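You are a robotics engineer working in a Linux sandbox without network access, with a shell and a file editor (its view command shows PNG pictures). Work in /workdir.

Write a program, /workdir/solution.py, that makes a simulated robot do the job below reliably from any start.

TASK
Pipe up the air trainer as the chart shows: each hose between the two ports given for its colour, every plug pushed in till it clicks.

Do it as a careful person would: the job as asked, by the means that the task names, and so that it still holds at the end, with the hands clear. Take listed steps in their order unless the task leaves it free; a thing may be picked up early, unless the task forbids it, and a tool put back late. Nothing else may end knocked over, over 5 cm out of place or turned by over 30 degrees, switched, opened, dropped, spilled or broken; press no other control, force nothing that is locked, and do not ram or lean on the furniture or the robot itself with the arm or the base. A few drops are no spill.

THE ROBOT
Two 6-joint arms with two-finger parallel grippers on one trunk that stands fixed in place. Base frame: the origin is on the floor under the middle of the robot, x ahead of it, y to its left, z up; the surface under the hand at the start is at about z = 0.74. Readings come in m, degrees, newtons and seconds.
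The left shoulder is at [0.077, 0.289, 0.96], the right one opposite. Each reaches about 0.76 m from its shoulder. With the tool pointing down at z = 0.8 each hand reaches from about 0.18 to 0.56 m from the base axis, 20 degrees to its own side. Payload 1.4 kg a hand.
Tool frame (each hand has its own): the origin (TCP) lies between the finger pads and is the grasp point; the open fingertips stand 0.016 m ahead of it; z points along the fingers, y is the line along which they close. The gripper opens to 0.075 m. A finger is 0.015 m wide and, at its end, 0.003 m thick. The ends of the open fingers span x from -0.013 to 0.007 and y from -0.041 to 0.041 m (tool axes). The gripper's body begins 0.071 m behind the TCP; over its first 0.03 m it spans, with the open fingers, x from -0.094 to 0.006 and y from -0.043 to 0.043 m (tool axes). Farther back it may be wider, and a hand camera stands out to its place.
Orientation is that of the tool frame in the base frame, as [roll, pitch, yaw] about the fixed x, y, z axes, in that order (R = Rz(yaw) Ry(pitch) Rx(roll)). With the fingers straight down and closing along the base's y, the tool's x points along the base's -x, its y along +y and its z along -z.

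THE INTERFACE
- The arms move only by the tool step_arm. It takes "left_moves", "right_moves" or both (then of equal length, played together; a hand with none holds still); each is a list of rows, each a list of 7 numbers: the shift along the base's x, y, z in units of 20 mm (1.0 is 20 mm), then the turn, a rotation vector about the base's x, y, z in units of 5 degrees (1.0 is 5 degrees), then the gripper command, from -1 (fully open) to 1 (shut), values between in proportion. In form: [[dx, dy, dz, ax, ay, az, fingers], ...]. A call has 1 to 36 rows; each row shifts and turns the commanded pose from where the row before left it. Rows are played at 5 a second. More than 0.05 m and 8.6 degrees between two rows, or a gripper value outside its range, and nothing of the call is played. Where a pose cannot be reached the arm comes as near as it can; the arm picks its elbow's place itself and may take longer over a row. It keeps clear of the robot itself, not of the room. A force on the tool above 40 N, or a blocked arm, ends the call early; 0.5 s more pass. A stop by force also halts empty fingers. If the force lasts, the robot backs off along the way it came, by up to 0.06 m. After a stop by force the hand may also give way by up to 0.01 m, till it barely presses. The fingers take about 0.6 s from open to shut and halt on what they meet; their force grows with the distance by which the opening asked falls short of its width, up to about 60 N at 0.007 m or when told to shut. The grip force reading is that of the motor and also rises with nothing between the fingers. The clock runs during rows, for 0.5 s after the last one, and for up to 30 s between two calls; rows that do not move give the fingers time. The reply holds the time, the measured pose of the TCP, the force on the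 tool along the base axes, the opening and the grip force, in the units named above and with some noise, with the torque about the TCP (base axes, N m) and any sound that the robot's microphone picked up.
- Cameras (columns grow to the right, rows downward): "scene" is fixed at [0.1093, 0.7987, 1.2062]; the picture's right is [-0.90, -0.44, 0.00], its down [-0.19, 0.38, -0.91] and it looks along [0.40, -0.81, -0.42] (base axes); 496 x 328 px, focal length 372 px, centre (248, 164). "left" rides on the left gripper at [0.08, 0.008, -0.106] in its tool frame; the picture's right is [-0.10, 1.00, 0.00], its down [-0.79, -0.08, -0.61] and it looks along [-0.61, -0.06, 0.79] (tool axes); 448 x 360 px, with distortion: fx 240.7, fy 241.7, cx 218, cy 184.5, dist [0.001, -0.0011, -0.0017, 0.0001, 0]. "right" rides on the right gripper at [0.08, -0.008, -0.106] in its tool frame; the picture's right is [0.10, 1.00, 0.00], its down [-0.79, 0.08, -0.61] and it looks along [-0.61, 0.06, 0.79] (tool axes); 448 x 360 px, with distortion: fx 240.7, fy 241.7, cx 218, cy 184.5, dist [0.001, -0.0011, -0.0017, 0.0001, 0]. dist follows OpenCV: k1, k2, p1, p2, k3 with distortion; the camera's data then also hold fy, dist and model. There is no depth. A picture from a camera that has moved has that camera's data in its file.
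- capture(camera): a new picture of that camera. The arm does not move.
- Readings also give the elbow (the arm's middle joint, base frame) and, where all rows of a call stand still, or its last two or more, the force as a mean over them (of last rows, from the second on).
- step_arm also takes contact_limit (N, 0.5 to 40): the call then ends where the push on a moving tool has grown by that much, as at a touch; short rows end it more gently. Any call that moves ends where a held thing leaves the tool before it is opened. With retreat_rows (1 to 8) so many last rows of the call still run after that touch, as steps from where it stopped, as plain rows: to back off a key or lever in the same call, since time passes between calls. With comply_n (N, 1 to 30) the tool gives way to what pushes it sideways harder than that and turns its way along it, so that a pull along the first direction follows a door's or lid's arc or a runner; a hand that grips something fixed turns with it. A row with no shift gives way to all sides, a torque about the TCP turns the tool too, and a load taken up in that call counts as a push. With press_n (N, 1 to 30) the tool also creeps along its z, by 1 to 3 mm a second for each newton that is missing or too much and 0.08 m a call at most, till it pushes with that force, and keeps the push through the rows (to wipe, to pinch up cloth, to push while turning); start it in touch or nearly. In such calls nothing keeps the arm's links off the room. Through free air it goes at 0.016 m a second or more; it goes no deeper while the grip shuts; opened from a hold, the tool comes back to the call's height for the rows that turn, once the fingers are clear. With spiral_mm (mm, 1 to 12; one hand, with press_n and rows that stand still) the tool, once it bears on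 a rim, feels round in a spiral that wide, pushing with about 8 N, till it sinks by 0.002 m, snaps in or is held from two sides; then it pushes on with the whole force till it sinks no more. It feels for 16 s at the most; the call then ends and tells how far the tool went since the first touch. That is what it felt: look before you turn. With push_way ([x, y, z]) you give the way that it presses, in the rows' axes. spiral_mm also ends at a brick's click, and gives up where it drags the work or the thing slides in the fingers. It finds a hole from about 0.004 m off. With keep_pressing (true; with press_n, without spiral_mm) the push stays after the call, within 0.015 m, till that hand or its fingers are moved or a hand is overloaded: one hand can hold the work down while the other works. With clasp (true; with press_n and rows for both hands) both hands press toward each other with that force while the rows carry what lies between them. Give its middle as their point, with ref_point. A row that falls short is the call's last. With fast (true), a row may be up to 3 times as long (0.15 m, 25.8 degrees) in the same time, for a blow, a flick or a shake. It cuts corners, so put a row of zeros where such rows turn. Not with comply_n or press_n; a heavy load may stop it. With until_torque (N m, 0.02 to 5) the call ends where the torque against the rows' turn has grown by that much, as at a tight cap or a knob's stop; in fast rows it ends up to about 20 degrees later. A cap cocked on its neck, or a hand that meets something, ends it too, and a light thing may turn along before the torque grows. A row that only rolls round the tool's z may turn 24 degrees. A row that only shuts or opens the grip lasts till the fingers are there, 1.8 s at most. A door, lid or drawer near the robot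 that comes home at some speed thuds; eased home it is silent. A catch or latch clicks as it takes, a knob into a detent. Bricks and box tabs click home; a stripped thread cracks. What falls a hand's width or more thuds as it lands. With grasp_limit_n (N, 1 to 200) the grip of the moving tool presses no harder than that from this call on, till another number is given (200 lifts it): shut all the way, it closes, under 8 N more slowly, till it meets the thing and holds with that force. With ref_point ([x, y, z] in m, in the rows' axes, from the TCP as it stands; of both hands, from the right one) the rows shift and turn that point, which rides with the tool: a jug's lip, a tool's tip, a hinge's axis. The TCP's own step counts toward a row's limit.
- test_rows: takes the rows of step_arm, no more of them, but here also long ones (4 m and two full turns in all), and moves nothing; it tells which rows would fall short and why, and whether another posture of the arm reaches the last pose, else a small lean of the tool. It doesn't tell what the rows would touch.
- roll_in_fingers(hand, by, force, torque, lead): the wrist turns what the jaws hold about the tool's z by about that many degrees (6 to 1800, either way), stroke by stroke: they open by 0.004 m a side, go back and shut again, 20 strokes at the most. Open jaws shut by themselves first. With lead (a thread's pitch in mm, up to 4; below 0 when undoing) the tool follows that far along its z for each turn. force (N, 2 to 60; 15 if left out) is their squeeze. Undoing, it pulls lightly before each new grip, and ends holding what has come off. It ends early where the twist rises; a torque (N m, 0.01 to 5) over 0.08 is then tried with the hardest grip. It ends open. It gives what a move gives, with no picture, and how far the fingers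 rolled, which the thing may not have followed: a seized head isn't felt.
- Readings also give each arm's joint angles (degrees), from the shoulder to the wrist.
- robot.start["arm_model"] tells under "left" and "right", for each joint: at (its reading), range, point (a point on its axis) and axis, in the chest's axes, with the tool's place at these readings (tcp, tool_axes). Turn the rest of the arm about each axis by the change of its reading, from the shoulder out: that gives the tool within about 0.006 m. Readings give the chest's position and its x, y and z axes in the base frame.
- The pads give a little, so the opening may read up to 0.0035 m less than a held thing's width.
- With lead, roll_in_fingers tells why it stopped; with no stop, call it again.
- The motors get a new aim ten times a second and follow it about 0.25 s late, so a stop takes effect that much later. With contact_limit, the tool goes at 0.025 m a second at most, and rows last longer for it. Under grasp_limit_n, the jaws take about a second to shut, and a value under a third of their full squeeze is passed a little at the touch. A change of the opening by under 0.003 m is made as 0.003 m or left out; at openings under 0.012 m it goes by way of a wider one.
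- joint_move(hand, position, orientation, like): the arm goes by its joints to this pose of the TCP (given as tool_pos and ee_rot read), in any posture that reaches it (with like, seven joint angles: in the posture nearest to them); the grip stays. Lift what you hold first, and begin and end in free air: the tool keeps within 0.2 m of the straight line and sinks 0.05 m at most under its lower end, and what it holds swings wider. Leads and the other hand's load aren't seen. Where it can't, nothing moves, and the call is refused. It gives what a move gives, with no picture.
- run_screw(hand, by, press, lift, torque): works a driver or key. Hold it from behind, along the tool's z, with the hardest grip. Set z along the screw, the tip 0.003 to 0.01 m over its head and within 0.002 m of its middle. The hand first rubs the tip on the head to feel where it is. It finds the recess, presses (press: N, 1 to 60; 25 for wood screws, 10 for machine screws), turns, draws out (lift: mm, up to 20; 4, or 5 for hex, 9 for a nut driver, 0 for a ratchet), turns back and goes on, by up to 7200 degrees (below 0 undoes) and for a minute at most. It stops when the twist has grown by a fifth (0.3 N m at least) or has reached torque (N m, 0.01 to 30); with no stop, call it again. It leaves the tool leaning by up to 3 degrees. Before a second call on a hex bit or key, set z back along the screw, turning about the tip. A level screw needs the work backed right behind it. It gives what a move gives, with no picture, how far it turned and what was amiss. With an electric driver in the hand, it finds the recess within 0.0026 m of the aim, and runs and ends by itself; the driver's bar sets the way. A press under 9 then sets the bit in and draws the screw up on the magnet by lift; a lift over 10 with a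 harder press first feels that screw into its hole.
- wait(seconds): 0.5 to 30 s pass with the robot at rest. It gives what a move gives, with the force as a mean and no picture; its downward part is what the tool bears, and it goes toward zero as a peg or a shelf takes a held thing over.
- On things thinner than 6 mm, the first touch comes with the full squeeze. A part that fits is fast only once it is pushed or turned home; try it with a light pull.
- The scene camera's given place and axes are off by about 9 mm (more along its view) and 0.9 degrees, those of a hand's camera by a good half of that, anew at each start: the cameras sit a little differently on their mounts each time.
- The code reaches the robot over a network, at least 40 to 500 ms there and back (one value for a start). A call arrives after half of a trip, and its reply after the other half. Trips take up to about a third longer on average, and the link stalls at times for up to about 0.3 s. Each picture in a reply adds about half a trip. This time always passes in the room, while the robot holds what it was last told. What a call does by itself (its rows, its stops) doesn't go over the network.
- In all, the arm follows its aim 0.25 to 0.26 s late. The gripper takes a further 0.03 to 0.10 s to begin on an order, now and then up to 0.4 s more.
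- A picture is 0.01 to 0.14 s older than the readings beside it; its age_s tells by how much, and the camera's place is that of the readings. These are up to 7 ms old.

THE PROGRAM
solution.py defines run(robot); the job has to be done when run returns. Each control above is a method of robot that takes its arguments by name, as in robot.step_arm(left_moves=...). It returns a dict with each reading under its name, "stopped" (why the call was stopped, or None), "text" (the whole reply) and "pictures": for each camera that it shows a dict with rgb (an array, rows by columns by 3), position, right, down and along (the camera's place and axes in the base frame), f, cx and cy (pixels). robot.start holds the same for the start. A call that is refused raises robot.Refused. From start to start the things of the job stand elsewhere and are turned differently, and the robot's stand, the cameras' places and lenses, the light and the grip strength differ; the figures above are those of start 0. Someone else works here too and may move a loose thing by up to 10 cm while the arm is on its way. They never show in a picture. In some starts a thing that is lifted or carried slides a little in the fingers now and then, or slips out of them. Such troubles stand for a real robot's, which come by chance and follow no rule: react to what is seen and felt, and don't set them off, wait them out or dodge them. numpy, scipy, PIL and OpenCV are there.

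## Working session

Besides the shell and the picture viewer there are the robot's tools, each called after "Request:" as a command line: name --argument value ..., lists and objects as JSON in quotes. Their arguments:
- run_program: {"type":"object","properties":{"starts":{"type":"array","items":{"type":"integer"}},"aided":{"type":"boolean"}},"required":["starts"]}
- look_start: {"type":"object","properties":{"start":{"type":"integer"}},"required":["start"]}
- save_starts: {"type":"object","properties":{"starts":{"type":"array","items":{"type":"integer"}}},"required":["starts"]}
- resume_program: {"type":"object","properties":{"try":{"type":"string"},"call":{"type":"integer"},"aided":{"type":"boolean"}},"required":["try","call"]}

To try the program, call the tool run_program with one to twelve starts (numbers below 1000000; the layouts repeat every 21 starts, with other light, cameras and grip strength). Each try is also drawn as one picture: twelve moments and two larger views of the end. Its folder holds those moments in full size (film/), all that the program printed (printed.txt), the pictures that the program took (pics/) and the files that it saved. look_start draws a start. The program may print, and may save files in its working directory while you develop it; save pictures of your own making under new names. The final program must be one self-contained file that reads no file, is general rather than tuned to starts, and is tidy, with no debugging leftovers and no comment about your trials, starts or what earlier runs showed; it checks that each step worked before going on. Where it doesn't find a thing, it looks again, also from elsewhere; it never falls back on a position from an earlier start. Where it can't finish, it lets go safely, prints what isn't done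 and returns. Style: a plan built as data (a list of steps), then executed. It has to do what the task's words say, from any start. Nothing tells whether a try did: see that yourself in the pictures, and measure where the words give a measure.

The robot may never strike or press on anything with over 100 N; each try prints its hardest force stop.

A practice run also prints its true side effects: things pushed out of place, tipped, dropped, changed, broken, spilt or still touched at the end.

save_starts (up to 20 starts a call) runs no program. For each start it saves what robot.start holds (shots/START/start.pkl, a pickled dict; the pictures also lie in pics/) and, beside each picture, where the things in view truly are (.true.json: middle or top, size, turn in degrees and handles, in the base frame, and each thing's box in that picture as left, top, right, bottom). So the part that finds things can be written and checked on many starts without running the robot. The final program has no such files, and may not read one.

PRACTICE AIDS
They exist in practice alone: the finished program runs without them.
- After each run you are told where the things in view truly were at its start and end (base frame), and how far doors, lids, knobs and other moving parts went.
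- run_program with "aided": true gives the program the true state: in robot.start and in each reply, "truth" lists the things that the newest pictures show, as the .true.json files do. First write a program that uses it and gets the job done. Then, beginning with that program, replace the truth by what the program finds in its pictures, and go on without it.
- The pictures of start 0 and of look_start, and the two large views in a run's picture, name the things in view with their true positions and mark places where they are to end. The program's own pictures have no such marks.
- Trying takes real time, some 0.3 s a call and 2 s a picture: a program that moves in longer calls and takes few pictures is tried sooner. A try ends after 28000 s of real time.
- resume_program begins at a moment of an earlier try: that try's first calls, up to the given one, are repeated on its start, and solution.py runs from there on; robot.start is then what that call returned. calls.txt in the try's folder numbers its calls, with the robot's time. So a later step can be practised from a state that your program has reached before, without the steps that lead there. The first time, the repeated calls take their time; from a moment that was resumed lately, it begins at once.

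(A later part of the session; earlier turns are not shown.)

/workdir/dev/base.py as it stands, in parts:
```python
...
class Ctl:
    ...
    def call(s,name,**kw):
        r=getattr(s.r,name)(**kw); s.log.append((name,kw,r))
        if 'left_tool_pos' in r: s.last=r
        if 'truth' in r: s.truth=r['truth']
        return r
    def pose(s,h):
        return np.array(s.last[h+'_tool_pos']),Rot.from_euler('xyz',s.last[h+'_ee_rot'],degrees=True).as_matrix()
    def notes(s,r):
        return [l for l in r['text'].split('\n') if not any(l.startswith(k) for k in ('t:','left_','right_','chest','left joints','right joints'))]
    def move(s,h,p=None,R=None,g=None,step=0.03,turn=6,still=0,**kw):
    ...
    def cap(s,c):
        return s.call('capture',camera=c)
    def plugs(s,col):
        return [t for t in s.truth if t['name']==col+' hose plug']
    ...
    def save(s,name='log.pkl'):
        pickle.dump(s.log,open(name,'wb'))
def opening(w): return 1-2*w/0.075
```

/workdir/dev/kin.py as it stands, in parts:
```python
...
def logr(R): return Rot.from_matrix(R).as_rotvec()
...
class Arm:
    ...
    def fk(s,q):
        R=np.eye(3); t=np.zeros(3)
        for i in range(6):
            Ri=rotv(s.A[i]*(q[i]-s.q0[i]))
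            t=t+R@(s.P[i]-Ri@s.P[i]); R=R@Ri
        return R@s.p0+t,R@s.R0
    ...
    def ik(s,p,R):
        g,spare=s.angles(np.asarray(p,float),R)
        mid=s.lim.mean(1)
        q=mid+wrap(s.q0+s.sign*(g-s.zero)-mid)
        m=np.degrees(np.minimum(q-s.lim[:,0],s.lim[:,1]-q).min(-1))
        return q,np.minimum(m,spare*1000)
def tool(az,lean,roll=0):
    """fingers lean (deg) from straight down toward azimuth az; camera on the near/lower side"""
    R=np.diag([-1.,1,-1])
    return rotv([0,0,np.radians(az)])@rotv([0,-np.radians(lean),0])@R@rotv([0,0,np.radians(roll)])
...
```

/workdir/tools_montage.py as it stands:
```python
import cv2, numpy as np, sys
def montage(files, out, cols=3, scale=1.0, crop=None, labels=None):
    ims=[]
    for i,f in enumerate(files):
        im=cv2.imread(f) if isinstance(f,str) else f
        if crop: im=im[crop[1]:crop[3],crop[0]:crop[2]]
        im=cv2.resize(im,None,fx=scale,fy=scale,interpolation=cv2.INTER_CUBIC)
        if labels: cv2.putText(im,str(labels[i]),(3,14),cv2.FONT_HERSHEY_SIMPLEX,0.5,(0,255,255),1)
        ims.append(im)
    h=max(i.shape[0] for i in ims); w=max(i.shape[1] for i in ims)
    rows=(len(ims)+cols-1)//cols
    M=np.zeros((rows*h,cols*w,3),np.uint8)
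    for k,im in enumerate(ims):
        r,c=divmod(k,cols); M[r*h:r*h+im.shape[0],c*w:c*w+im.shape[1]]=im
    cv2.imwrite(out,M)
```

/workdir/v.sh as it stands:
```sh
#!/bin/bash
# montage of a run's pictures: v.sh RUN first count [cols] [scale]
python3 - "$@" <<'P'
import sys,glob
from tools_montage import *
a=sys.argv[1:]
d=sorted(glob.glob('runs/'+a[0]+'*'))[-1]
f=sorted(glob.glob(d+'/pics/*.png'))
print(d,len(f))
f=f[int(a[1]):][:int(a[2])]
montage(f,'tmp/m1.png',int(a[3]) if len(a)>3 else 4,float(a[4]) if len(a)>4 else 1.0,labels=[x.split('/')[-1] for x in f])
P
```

```bash
cd /workdir; cat runs/010*/printed.txt | cut -c1-400 | head -12; ./v.sh 010 -2 2 2 2
```

```text
      plug [0.486, 0.17, 0.818] 3 -102.0 mean [-10.8, 2.99, 5.0] tq [-0.06, -0.17, 0.05] tcp [0.4714, 0.1751, 0.8183] [-179.4, 57.8, 165.6]
2 left t 41.5 to [0.4535 0.1805 0.7986] m 34 err mm [16.6 -5.5 17.7] deg [-1.5 -5.  -0.1] F [-10.6, 4.2, 14.0] open 0.0123 59.8 stop None []
      plug [0.486, 0.17, 0.818] 3 -102.0 mean [-9.58, 3.14, 12.93] tq [-0.08, -0.3, -0.01] tcp [0.4701, 0.175, 0.8163] [-179.5, 57.2, 165.4]
3 left t 43.3 to [0.434  0.1865 0.7809] m 34 err mm [ 34.3 -10.   32.7] deg [-2.9 -9.6  0.2] F [-9.6, 2.1, 19.3] open 0.0123 60.3 stop None []
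      plug [0.486, 0.17, 0.818] 3 -102.0 mean [-10.47, 1.91, 19.35] tq [-0.01, -0.41, 0.02] tcp [0.4683, 0.1765, 0.8136] [-179.6, 56.2, 165.5]
4 left t 45.0 to [0.4131 0.1928 0.7653] m 34 err mm [ 53.  -16.6  45. ] deg [ -4.4 -14.5   0.1] F [-5.3, 1.8, 19.8] open 0.0123 60.5 stop None []
      plug [0.486, 0.17, 0.818] 3 -102.0 mean [-6.07, 1.5, 19.47] tq [-0.12, -0.56, -0.02] tcp [0.4661, 0.1762, 0.8103] [-179.7, 55.5, 165.3]
5 left t 46.7 to [0.3909 0.1996 0.7519] m 33 err mm [ 70.5 -21.5  50.5] deg [ -5.6 -18.3   0.1] F [-0.3, -1.2, 19.0] open 0.0123 59.9 stop None ['heard: snap']
      plug [0.485, 0.17, 0.814] 1 -102.0 mean [0.16, -0.65, 18.86] tq [-0.15, -0.62, 0.03] tcp [0.4614, 0.1781, 0.8024] [-179.7, 53.6, 165.2]
6 left t 48.5 to [0.3677 0.2067 0.7408] m 33 err mm [100.8 -31.2  70.6] deg [ -8.  -26.1   0.2] F [-4.5, 1.6, 11.3] open 0.0123 59.7 stop stopped in row 5 (left hand): the arm was blocked; the commanded pose is now the measured one ['stops so far: 1', 'stopped in row 5 (left hand): the arm was blocked; the commanded pose is now the measured one']
      plug [0.485, 0.17, 0.812] 1 -102.0 mean [5.31, -1.46, 18.67] tq [-0.01, -0.02, -0.01] tcp [0.4685, 0.1755, 0.8114] [-179.6, 55.9, 165.4]
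7 left t 50.0 to [0.4685 0.1755 0.8114] m 35 err mm [-6.5  1.7 -7.9] deg [ 0.6  1.8 -0. ] F [-4.7, 2.3, 3.6] open 0.0303 0.0 stop None ['stops so far: 1']
runs/010_start0 3
```

View /workdir/tmp/m1.png

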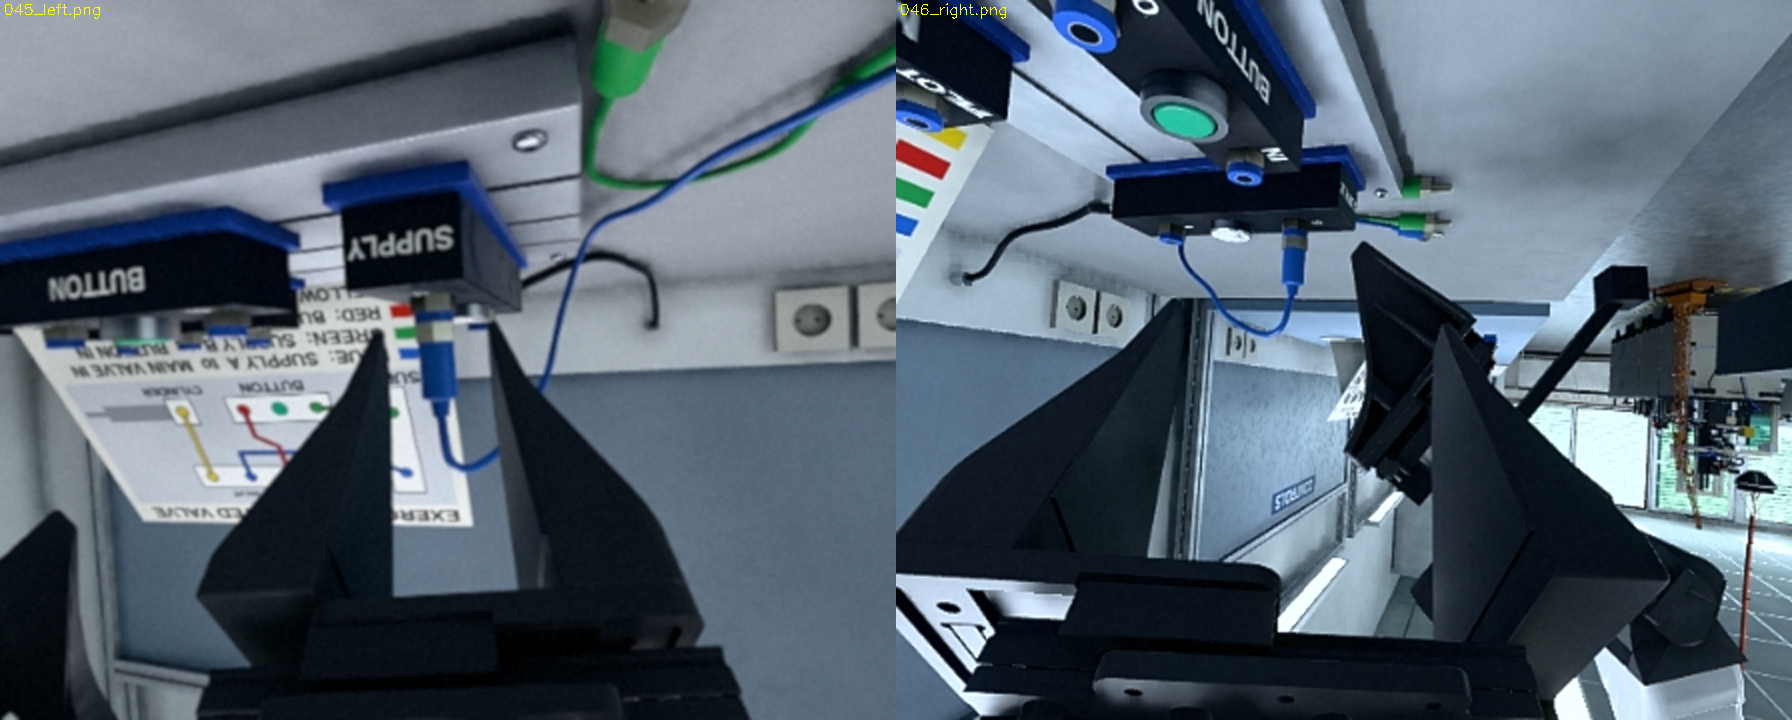

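```bash
cd /workdir; cat >> dev/base.py <<'E'
def settle(c,h,p,R,n=4,tol=0.0006):
    c.move(h,p,R,step=0.02,still=1)
    for k in range(n):
        e=p-c.pose(h)[0]
        if np.linalg.norm(e[:2])<tol and abs(e[2])<0.002: break
        c.move(h,c.cmd[h][0]+e*0.8,R,still=1)
E
cat > dev/e5.py <<'E'
def run(robot):
    c=Ctl(robot); t0=time.time()
    def sh(r):
        pl=max(c.plugs('blue'),key=lambda t:t['centre'][2]); print('      plug',pl['centre'],pl['tilt'],pl['yaw'],'mean',r.get('left_mean force'),'tcp',r['left_tool_pos'],r['left_ee_rot'])
        return np.array(pl['centre'])
    try:
        P=np.array([0.359,0.337,0.747]); az=-8
        d=np.array([np.cos(np.radians(az)),np.sin(np.radians(az)),0])
        R=tool(az,-30)
        G=P+d*0.009+[0,0,0.014]
        c.move('right',[0.42,0.02,0.88],tool(70,50),-1)
        c.move('left',G+[-0.03,0,0.08],tool(az,-25),opening(0.035))
        c.move('left',G+[0,0,0.015],R,still=1)
        c.move('left',G+[0,0,-0.012],R,step=0.004,contact_limit=6)
        c.move('left',g=1,still=2); c.cap('left')
        c.move('left',G+[0,0,0.04])
        c.move('left',G+[0,0,0.12],tool(az,15));
        R=tool(-15,60)
        B=np.array([0.485,0.170,0.801])
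        c.move('left',[0.42,0.25,0.9],R); 
        c.move('left',B+[0,0,0.06],R,still=2); c.cap('left'); c.cap('right')
        T=c.pose('left')[0]+B+[0,0,0.030]-sh(c.last)
        settle(c,'left',T,R); T=c.pose('left')[0]+B+[0,0,0.030]-sh(c.last)
        settle(c,'left',T,R); sh(c.last); c.cap('left'); c.cap('right')
        for dx,dy in [(0,0),(2,0),(-2,0),(0,2.5),(3.5,0),(-3.5,0)]:
            print('OFFSET',dx,dy,'real',time.time()-t0)
            settle(c,'left',T+[dx/1000,dy/1000,0],R); sh(c.last)
            r=c.move('left',still=2,press_n=8,spiral_mm=5,push_way=[0,0,-1]); sh(r)
            r=c.move('left',c.pose('left')[0]+[0,0,0.018],step=0.005,still=1); sh(r)
        c.cap('left'); c.cap('right')
    finally:
        c.save()
E
cat dev/kin.py dev/base.py dev/e5.py > solution.py
```

```text
(no output)
```

Request:
run_program --starts '[0]' --aided true

```text
start 0: the program ran to its end; ended at 86 s after 53 calls; force stops 15, the hardest at 57 N; side effects: air blue hose b is still touched; picture: runs/011_start0/film.png
truly, at the start (base frame, m): blue hose middle [0.475, 0.349, 0.743]; blue hose plug middle [0.367, 0.392, 0.747], turned -98.0 degrees; blue hose plug middle [0.359, 0.337, 0.747], turned -98.0 degrees; green hose middle [0.51, 0.26, 0.743]; green hose plug middle [0.429, 0.292, 0.747], turned -97.0 degrees; green hose plug middle [0.422, 0.237, 0.747], turned -97.0 degrees; red hose middle [0.536, -0.309, 0.743]; red hose plug middle [0.447, -0.287, 0.747], turned -86.0 degrees; red hose plug middle [0.45, -0.342, 0.747], turned -86.0 degrees; yellow hose middle [0.502, -0.436, 0.743]; yellow hose plug middle [0.411, -0.42, 0.747], turned -82.0 degrees; yellow hose plug middle [0.418, -0.475, 0.747], turned -83.0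 degrees; trainer push button middle [0.475, 0.04, 0.799], slid to -0.0 (shut 0.0, open 0.004)
truly, at the end (base frame, m): blue hose middle [0.513, 0.22, 0.798]; blue hose plug middle [0.376, 0.249, 0.747], turned -95.0 degrees; blue hose plug middle [0.491, 0.166, 0.83], turned -104.0 degrees; green hose middle [0.51, 0.26, 0.743]; green hose plug middle [0.429, 0.292, 0.747], turned -97.0 degrees; green hose plug middle [0.422, 0.237, 0.747], turned -97.0 degrees; trainer push button middle [0.475, 0.04, 0.799], slid to -0.0 (shut 0.0, open 0.004); piping chart middle [0.747, -0.103, 0.873], turned -96.0 degrees
truly, parts that move: trainer push button slides from 0 (shut) to 4 (open) mm: -0 at the start, -0 to -0 on the way, -0 at the end
t at 40 N (the readings are from after the stop); the commanded pose is now the measured one']
46 left t 70.5 to [0.4807 0.1713 0.8345] m 36 err mm [-0.5 -0.5 -2.9] deg [ 0.6  0.4 -0.5] F [3.4, 0.3, -3.9] open 0.0129 60.0 stop None ['stops so far: 15, the hardest at 57 N']
      plug [0.489, 0.169, 0.827] 4 -104.0 mean None tcp [0.4802, 0.1708, 0.8316] [179.1, 59.5, 163.7]
47 left t 73.7 to [0.4807 0.1713 0.8345] m 36 err mm [  9.2  -3.4 -14.9] deg [-0.9 -3.5 -0.3] F [0.5, -0.4, 2.2] open 0.0129 60.0 stop stopped in row 3 (left hand): it sank and bears again, or is held from two sides; the commanded pose is now the measured one ['the left tool went since the first touch: [0.0066, -0.0025, -0.0106]', 'stops so far: 15, the hardest at 57 N', 'stopped in row 3 (left hand): it sank and bears again, or is held from two sides; the commanded pose is now the measured one']
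      plug [0.499, 0.165, 0.817] 8 -104.0 mean [-0.29, 0.52, 6.15] tcp [0.4899, 0.1679, 0.8196] [179.9, 63.6, 164.6]
48 left t 75.3 to [0.4899 0.1679 0.8376] m 35 err mm [-1.1  0.7 -2.3] deg [ 0.1  0.2 -0. ] F [0.6, -0.9, -5.2] open 0.0129 59.3 stop None ['stops so far: 15, the hardest at 57 N']
      plug [0.497, 0.166, 0.831] 8 -104.0 mean None tcp [0.4888, 0.1686, 0.8353] [179.8, 63.4, 164.5]
OFFSET -3.5 0 real 201.42160725593567
49 left t 76.5 to [0.4738 0.1713 0.8355] m 34 err mm [-0.1 -0.1 -0.6] deg [ 0.3 -0.2 -0.4] F [2.8, -0.8, -4.4] open 0.0129 60.3 stop None ['stops so far: 15, the hardest at 57 N']
      plug [0.482, 0.168, 0.83] 4 -104.0 mean None tcp [0.4737, 0.1712, 0.8349] [179.3, 60.1, 164.0]
50 left t 83.2 to [0.4738 0.1713 0.8355] m 34 err mm [  9.5  -3.2 -17.1] deg [-2.5 -7.4 -0.4] F [-2.5, 0.6, 1.3] open 0.0129 60.0 stop stopped in row 3 (left hand): it sank and bears again, or is held from two sides; the commanded pose is now the measured one ['the left tool went since the first touch: [0.0067, -0.0018, -0.0116]', 'stops so far: 15, the hardest at 57 N', 'stopped in row 3 (left hand): it sank and bears again, or is held from two sides; the commanded pose is now the measured one']
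      plug [0.492, 0.165, 0.817] 12 -104.0 mean [-1.26, 0.43, 7.68] tcp [0.4833, 0.1681, 0.8184] [-178.8, 67.8, 165.7]
51 left t 84.9 to [0.4833 0.1681 0.8364] m 26 err mm [-0.5  0.2 -3.3] deg [ 0.1  0.3 -0.1] F [0.8, -0.1, -5.8] open 0.0129 60.1 stop None ['stops so far: 15, the hardest at 57 N']
      plug [0.491, 0.165, 0.83] 12 -104.0 mean None tcp [0.4828, 0.1683, 0.8331] [-178.8, 67.5, 165.6]
```

```bash
cd /workdir; cat runs/011*/printed.txt | sed 's/stop stopped in row.*\[/[/' | cut -c1-260; ./v.sh 011 3 8
```

```text
1 right t 3.6 to [0.42 0.02 0.88] m 6 err mm [-0.2 -1.4  0.2] deg [-0.4  0.7 -1. ] F [0.7, 1.0, 2.3] open 0.075 0.0 stop None []
2 left t 6.2 to [0.3379 0.3357 0.841 ] m 10 err mm [-1.1 -4.   1.1] deg [-0.2 -0.2  1.2] F [-5.4, -0.7, 1.0] open 0.0351 0.0 stop None []
3 left t 7.7 to [0.3679 0.3357 0.776 ] m 13 err mm [ 1.8 -1.3 -0.8] deg [-0.6 -0.6 -0. ] F [-8.2, 1.0, 2.4] open 0.0351 0.1 stop None []
4 left t 9.9 to [0.3679 0.3357 0.749 ] m 13 err mm [-1.2 -1.4 11.7] deg [-0.8  0.8  0. ] F [9.0, 1.0, -0.9] open 0.0351 0.1 ["stopped in row 7 (left hand): the force on the tool changed by as much as was asked; the commanded pose now lies on the row's line, as
5 left t 11.5 to [0.3667 0.3343 0.7607] m 14 err mm [-1.3 -1.  -0.2] deg [-0.2  0.   0.2] F [4.3, -0.2, 0.1] open 0.0129 60.1 stop None []
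7 left t 12.9 to [0.3679 0.3357 0.801 ] m 9 err mm [ 3.9 -0.3 -5.3] deg [ 0.  -1.5  0.3] F [2.0, -0.8, -3.8] open 0.0129 59.9 stop None []
8 left t 15.2 to [0.3679 0.3357 0.881 ] m 9 err mm [-3.3  1.3 -1.8] deg [1.  1.  1.2] F [3.8, -0.6, -0.1] open 0.0129 59.9 stop None []
9 left t 17.5 to [0.42 0.25 0.9 ] m 24 err mm [-5.2  4.1 -9.2] deg [0.8 2.  0.9] F [-0.3, 0.8, 3.0] open 0.0129 60.4 stop None []
10 left t 19.4 to [0.485 0.17  0.861] m 24 err mm [-2.6  1.5 -3.6] deg [0.2 0.1 0.2] F [-5.1, 2.2, 1.1] open 0.0129 59.7 stop None []
      plug [0.489, 0.169, 0.853] 2 -104.0 mean [-3.72, 1.46, 1.75] tcp [0.4824, 0.1715, 0.8574] [179.6, 59.8, 164.9]
13 left t 21.4 to [0.4784 0.1725 0.8354] m 35 err mm [-1.1  1.2 -2.7] deg [0.2 0.  0.3] F [0.9, 0.3, 3.6] open 0.0129 59.8 stop None []
14 left t 22.5 to [0.4793 0.1715 0.8376] m 35 err mm [-1.   0.8 -3.1] deg [ 0.1 -0.2  0.3] F [-2.9, 1.8, -0.7] open 0.0129 59.9 stop None []
      plug [0.486, 0.171, 0.83] 2 -104.0 mean None tcp [0.4783, 0.1723, 0.8345] [179.6, 60.2, 165.0]
15 left t 23.6 to [0.4773 0.1713 0.8355] m 35 err mm [-0.5  0.7 -2.4] deg [ 0.2 -0.1  0.3] F [1.4, 0.6, 2.8] open 0.0129 60.3 stop None []
16 left t 24.7 to [0.4777 0.1707 0.8374] m 35 err mm [-0.7  1.2 -3.8] deg [ 0.2 -0.1  0.3] F [-0.4, 1.6, -1.7] open 0.0129 59.6 stop None []
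17 left t 25.8 to [0.4779 0.1703 0.8389] m 35 err mm [-0.5  1.3 -4.3] deg [ 0.1 -0.2  0.3] F [-0.2, 0.9, -5.3] open 0.0129 60.6 stop None []
      plug [0.485, 0.17, 0.83] 2 -104.0 mean None tcp [0.4774, 0.1716, 0.8346] [179.6, 60.2, 165.0]
OFFSET 0 0 real 61.955573081970215
20 left t 27.5 to [0.4773 0.1713 0.8355] m 35 err mm [-0.1  0.6 -1.7] deg [ 0.2 -0.1  0.3] F [-0.2, 0.8, 3.4] open 0.0129 60.1 stop None []
21 left t 28.6 to [0.4774 0.1708 0.8369] m 35 err mm [ 0.   0.9 -2.6] deg [ 0.1 -0.2  0.3] F [0.1, 2.2, -1.8] open 0.0129 59.8 stop None []
      plug [0.485, 0.17, 0.83] 2 -103.0 mean None tcp [0.4774, 0.1717, 0.8343] [179.6, 60.2, 165.0]
22 left t 33.2 to [0.4774 0.1708 0.8369] m 35 err mm [  1.6   2.4 -22.3] deg [-0.1 -2.2  1.1] F [-10.4, 2.7, 9.0] open 0.0129 60.0 [0.0004, -0.0004, -0.0082]', 'heard: snap', 'stops so far: 1, the hardest at 46 N', 'stopped in row 3 (left hand): the force on t
      plug [0.485, 0.17, 0.812] 1 -103.0 mean [-2.88, 1.28, 6.24] tcp [0.479, 0.1732, 0.8146] [179.0, 62.1, 165.2]
23 left t 35.0 to [0.479  0.1732 0.8326] m 33 err mm [ -2.4   0.2 -13.9] deg [ 0.5  1.9 -0.3] F [10.6, -2.9, -6.9] open 0.0129 59.6 ['stops so far: 2, the hardest at 46 N', 'stopped in row 5 (left hand): the force on the tool passed its limit at 42 N (the read
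      plug [0.484, 0.17, 0.814] 2 -102.0 mean None tcp [0.4766, 0.1734, 0.8187] [179.0, 60.1, 164.9]
OFFSET 2 0 real 86.00775933265686
24 left t 36.1 to [0.4793 0.1713 0.8355] m 34 err mm [-1.6  1.6 -7.6] deg [0.5 0.2 0.7] F [-17.4, 4.6, 20.7] open 0.0129 59.7 ['heard: pop', 'stops so far: 3, the hardest at 46 N', 'stopped in row 2 (left hand): the force on the tool passed its limit at 40 N (
25 left t 37.3 to [0.479  0.1716 0.834 ] m 35 err mm [-1.   1.5 -5. ] deg [0.4 0.2 0.6] F [-10.2, 2.1, 5.0] open 0.0129 59.7 stop None ['stops so far: 3, the hardest at 46 N']
26 left t 38.4 to [0.48   0.1702 0.8392] m 35 err mm [-1.3  2.  -8.2] deg [0.5 0.7 0.5] F [2.2, -1.1, -3.2] open 0.0129 60.5 stop None ['stops so far: 3, the hardest at 46 N']
27 left t 39.5 to [0.4805 0.1695 0.8428] m 36 err mm [-0.5  1.2 -6.9] deg [0.3 0.1 0.4] F [-0.2, 0.6, -5.1] open 0.0129 60.0 stop None ['stops so far: 3, the hardest at 46 N']
28 left t 40.5 to [0.4799 0.1699 0.8425] m 36 err mm [-0.   0.9 -6.6] deg [0.3 0.1 0.4] F [1.0, 0.1, -4.3] open 0.0129 59.9 stop None ['stops so far: 3, the hardest at 46 N']
      plug [0.487, 0.169, 0.831] 2 -103.0 mean None tcp [0.4799, 0.1708, 0.8359] [179.4, 59.8, 164.9]
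29 left t 44.5 to [0.4799 0.1699 0.8425] m 36 err mm [ -2.2   2.7 -21.1] deg [ 0.1 -1.2  0.5] F [-3.3, 1.9, 2.0] open 0.0129 59.5 [-0.0008, 0.0009, -0.0089]', 'stops so far: 3, the hardest at 46 N', 'stopped in row 3 (left hand): it sank and bears again, or is
      plug [0.485, 0.171, 0.818] 1 -103.0 mean [-4.82, 1.81, 6.89] tcp [0.4777, 0.1726, 0.8214] [179.1, 61.1, 164.7]
30 left t 46.2 to [0.4777 0.1726 0.8394] m 34 err mm [-0.9  0.5 -2.3] deg [ 0.1  0.2 -0. ] F [0.1, 0.4, -5.7] open 0.0129 59.7 stop None ['stops so far: 3, the hardest at 46 N']
      plug [0.484, 0.171, 0.833] 1 -103.0 mean None tcp [0.4768, 0.1731, 0.8371] [179.1, 60.9, 164.7]
OFFSET -2 0 real 119.102534532547
31 left t 47.3 to [0.4753 0.1713 0.8355] m 34 err mm [-0.   1.  -0.6] deg [ 0.2 -0.3  0.2] F [-2.0, 0.3, -2.1] open 0.0129 60.5 stop None ['stops so far: 3, the hardest at 46 N']
32 left t 48.5 to [0.4753 0.1705 0.836 ] m 34 err mm [ 0.1  1.1 -0.8] deg [ 0.2 -0.1  0. ] F [-3.2, 0.5, -1.3] open 0.0129 59.7 stop None ['stops so far: 3, the hardest at 46 N']
      plug [0.483, 0.17, 0.831] 1 -103.0 mean None tcp [0.4754, 0.1716, 0.8352] [179.6, 60.1, 164.7]
33 left t 53.8 to [0.4753 0.1705 0.836 ] m 34 err mm [  3.2   1.7 -21. ] deg [ 0.1 -1.5  0.5] F [-4.3, 0.3, 3.1] open 0.0129 60.0 [0.0006, -0.0003, -0.0095]', 'heard: snap', 'stops so far: 4, the hardest at 49 N', 'stopped in row 3 (left hand): the force on th
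      plug [0.485, 0.17, 0.812] 1 -103.0 mean [-3.24, 1.45, 6.11] tcp [0.4785, 0.1722, 0.815] [179.0, 61.4, 164.6]
34 left t 55.2 to [0.4785 0.1722 0.833 ] m 34 err mm [ -2.4   0.9 -15.1] deg [ 0.4  1.  -0.2] F [7.8, -3.2, -1.0] open 0.0129 59.6 ['stops so far: 5, the hardest at 49 N', 'stopped in row 4 (left hand): the force on the tool passed its limit at 47 N (the readi
      plug [0.484, 0.17, 0.814] 3 -103.0 mean None tcp [0.4761, 0.1731, 0.8179] [178.8, 60.3, 164.2]
OFFSET 0 2.5 real 146.18517589569092
35 left t 56.4 to [0.4773 0.1738 0.8355] m 34 err mm [ -1.8  -0.8 -16.4] deg [0.7 0.5 0. ] F [13.3, -4.7, -4.8] open 0.0129 60.1 ['stops so far: 6, the hardest at 57 N', 'stopped in row 2 (left hand): the force on the tool passed its limit at 57 N (the reading
36 left t 57.5 to [0.4769 0.1736 0.8322] m 34 err mm [ -1.    0.1 -12.6] deg [ 0.8  1.2 -0.1] F [12.6, -3.6, -6.9] open 0.0129 59.3 ['stops so far: 7, the hardest at 57 N', 'stopped in row 2 (left hand): the force on the tool passed its limit at 53 N (the read
37 left t 58.7 to [0.477  0.1738 0.8323] m 35 err mm [ -1.1   0.  -12.2] deg [ 0.8  1.1 -0.1] F [12.2, -3.9, -11.7] open 0.0129 60.3 ['stops so far: 8, the hardest at 57 N', 'stopped in row 2 (left hand): the force on the tool passed its limit at 51 N (the rea
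38 left t 59.9 to [0.477  0.1738 0.8324] m 35 err mm [ -1.   -0.  -12.4] deg [ 0.8  1.4 -0.3] F [10.5, -3.9, -5.9] open 0.0129 59.9 ['stops so far: 9, the hardest at 57 N', 'stopped in row 2 (left hand): the force on the tool passed its limit at 49 N (the read
39 left t 61.1 to [0.477  0.1738 0.8324] m 35 err mm [ -1.4   0.3 -11.9] deg [ 0.8  1.4 -0.3] F [10.8, -3.3, -8.6] open 0.0129 60.1 ['stops so far: 10, the hardest at 57 N', 'stopped in row 2 (left hand): the force on the tool passed its limit at 53 N (the rea
      plug [0.484, 0.171, 0.815] 3 -103.0 mean None tcp [0.4756, 0.1741, 0.8205] [179.3, 58.4, 164.1]
40 left t 63.2 to [0.4756 0.1741 0.8205] m 35 err mm [ 0.3 -0.5 -1.1] deg [-0.4 -1.6 -0.1] F [8.6, -3.2, -7.4] open 0.0129 60.0 [0.0001, 0.0, -0.0005]', 'stops so far: 11, the hardest at 57 N', 'stopped in row 3 (left hand): the force on the tool passed its li
      plug [0.484, 0.171, 0.815] 3 -104.0 mean [-0.3, -0.05, 4.97] tcp [0.4759, 0.1736, 0.8194] [179.2, 60.0, 163.9]
41 left t 64.5 to [0.4759 0.1736 0.8374] m 34 err mm [ -0.5  -0.1 -17.1] deg [ 0.3  0.7 -0.1] F [10.4, -3.8, -3.2] open 0.0129 60.1 ['stops so far: 12, the hardest at 57 N', 'stopped in row 4 (left hand): the force on the tool passed its limit at 53 N (the rea
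      plug [0.484, 0.171, 0.815] 3 -104.0 mean None tcp [0.4754, 0.1735, 0.8203] [179.0, 59.2, 163.6]
OFFSET 3.5 0 real 169.8634169101715
42 left t 65.9 to [0.4808 0.1713 0.8355] m 34 err mm [ -4.5   1.7 -14.4] deg [ 1.   1.9 -0.6] F [8.9, -3.0, -8.7] open 0.0129 60.0 ['stops so far: 13, the hardest at 57 N', 'stopped in row 2 (left hand): the force on the tool passed its limit at 40 N (the read
43 left t 67.2 to [0.4799 0.1716 0.8326] m 35 err mm [ -4.1   0.9 -11.2] deg [ 1.1  1.9 -0.6] F [9.8, -2.2, -9.1] open 0.0129 59.9 ['stops so far: 14, the hardest at 57 N', 'stopped in row 2 (left hand): the force on the tool passed its limit at 40 N (the read
44 left t 68.3 to [0.4798 0.1715 0.8327] m 35 err mm [-3.9  1.1 -9.4] deg [ 0.9  1.6 -0.6] F [25.2, -7.8, -26.9] open 0.0129 60.0 stop None ['stops so far: 14, the hardest at 57 N']
45 left t 69.4 to [0.4837 0.1705 0.8424] m 35 err mm [ -3.5   0.9 -12.1] deg [ 0.6  0.5 -0.5] F [-0.9, 1.3, 7.5] open 0.0129 60.1 ['heard: pop', 'stops so far: 15, the hardest at 57 N', 'stopped in row 2 (left hand): the force on the tool passed its limit at 4
46 left t 70.5 to [0.4807 0.1713 0.8345] m 36 err mm [-0.5 -0.5 -2.9] deg [ 0.6  0.4 -0.5] F [3.4, 0.3, -3.9] open 0.0129 60.0 stop None ['stops so far: 15, the hardest at 57 N']
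      plug [0.489, 0.169, 0.827] 4 -104.0 mean None tcp [0.4802, 0.1708, 0.8316] [179.1, 59.5, 163.7]
47 left t 73.7 to [0.4807 0.1713 0.8345] m 36 err mm [  9.2  -3.4 -14.9] deg [-0.9 -3.5 -0.3] F [0.5, -0.4, 2.2] open 0.0129 60.0 [0.0066, -0.0025, -0.0106]', 'stops so far: 15, the hardest at 57 N', 'stopped in row 3 (left hand): it sank and bears again, or i
      plug [0.499, 0.165, 0.817] 8 -104.0 mean [-0.29, 0.52, 6.15] tcp [0.4899, 0.1679, 0.8196] [179.9, 63.6, 164.6]
48 left t 75.3 to [0.4899 0.1679 0.8376] m 35 err mm [-1.1  0.7 -2.3] deg [ 0.1  0.2 -0. ] F [0.6, -0.9, -5.2] open 0.0129 59.3 stop None ['stops so far: 15, the hardest at 57 N']
      plug [0.497, 0.166, 0.831] 8 -104.0 mean None tcp [0.4888, 0.1686, 0.8353] [179.8, 63.4, 164.5]
OFFSET -3.5 0 real 201.42160725593567
49 left t 76.5 to [0.4738 0.1713 0.8355] m 34 err mm [-0.1 -0.1 -0.6] deg [ 0.3 -0.2 -0.4] F [2.8, -0.8, -4.4] open 0.0129 60.3 stop None ['stops so far: 15, the hardest at 57 N']
      plug [0.482, 0.168, 0.83] 4 -104.0 mean None tcp [0.4737, 0.1712, 0.8349] [179.3, 60.1, 164.0]
50 left t 83.2 to [0.4738 0.1713 0.8355] m 34 err mm [  9.5  -3.2 -17.1] deg [-2.5 -7.4 -0.4] F [-2.5, 0.6, 1.3] open 0.0129 60.0 [0.0067, -0.0018, -0.0116]', 'stops so far: 15, the hardest at 57 N', 'stopped in row 3 (left hand): it sank and bears again, or i
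      plug [0.492, 0.165, 0.817] 12 -104.0 mean [-1.26, 0.43, 7.68] tcp [0.4833, 0.1681, 0.8184] [-178.8, 67.8, 165.7]
51 left t 84.9 to [0.4833 0.1681 0.8364] m 26 err mm [-0.5  0.2 -3.3] deg [ 0.1  0.3 -0.1] F [0.8, -0.1, -5.8] open 0.0129 60.1 stop None ['stops so far: 15, the hardest at 57 N']
      plug [0.491, 0.165, 0.83] 12 -104.0 mean None tcp [0.4828, 0.1683, 0.8331] [-178.8, 67.5, 165.6]
runs/011_start0 10
```

View /workdir/tmp/m1.png

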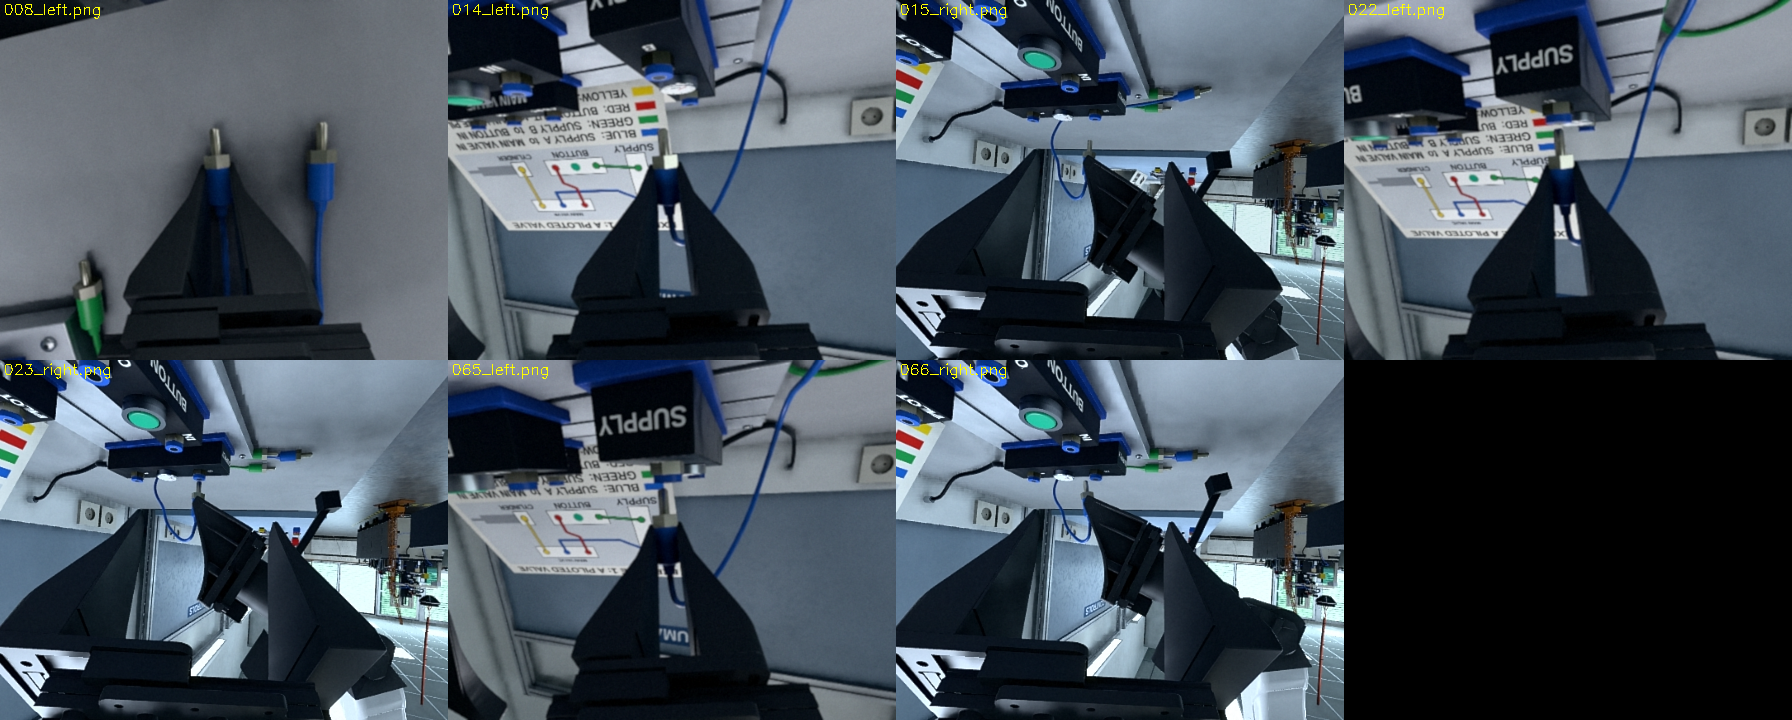

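```bash
cd /workdir; cat >> dev/base.py <<'E'
def jgo(c,goals,grips=None,step=0.04,turn=8,still=1):
    """joint-space move of one or both hands"""
    tr={}
    for h,(p,R) in goals.items():
        A=c.arm[h]; q0=A.ik(*c.cmd[h])[0]; q1,m=A.ik(np.array(p,float),R)
        if m<2: print('UNREACHABLE',h,p,m)
        tr[h]=(q0,q1)
    for n in range(1,36):
        rows={}; ok=True
        for h,(q0,q1) in tr.items():
            P=[c.cmd[h]]+[c.arm[h].fk(q0+(q1-q0)*k/n) for k in range(1,n)]+[(np.array(goals[h][0],float),goals[h][1])]
            if grips and h in grips: c.g[h]=grips[h]
            rr=[]
            for (a,Ra),(b,Rb) in zip(P,P[1:]):
                w=np.degrees(logr(Rb@Ra.T)); ok&=np.linalg.norm(b-a)<step and np.linalg.norm(w)<turn
                rr.append([float(x) for x in (*((b-a)/0.02),*(w/5),c.g[h])])
            rows[h+'_moves']=rr+[[0,0,0,0,0,0,c.g[h]]]*still
        if ok: break
    r=c.call('step_arm',**rows)
    for h in goals:
        c.cmd[h]=(np.array(goals[h][0],float),goals[h][1])
        if r['stopped'] or 'out of reach' in r['text']: c.cmd[h]=c.pose(h)
        print(len(c.log)-1,h,r['t'],'err',np.round((c.pose(h)[0]-goals[h][0])*1e3,1),r['stopped'],c.notes(r))
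    return r
E
cat > dev/e6.py <<'E'
def run(robot):
    c=Ctl(robot); t0=time.time()
    try:
        def both(): c.cap('left'); c.cap('right')
        jgo(c,{'left':([0.38,0.36,0.97],tool(0,10)),'right':([0.38,-0.31,0.97],tool(0,10))},{'left':0.9,'right':0.9}); both()
        jgo(c,{'left':([0.47,0.17,0.93],tool(-20,15)),'right':([0.47,-0.12,0.93],tool(20,15))}); both()
        jgo(c,{'left':([0.55,0.05,0.87],tool(-15,60)),'right':([0.44,-0.14,0.89],tool(40,50))},{'left':0.65}); both()
        jgo(c,{'left':([0.44,0.18,0.89],tool(-40,50)),'right':([0.55,-0.07,0.87],tool(20,60))},{'left':0.9,'right':0.65}); both()
        print('real',t0,time.time()-t0)
    finally:
        c.save()
E
cat dev/kin.py dev/base.py dev/e6.py > solution.py
```

```text
(no output)
```

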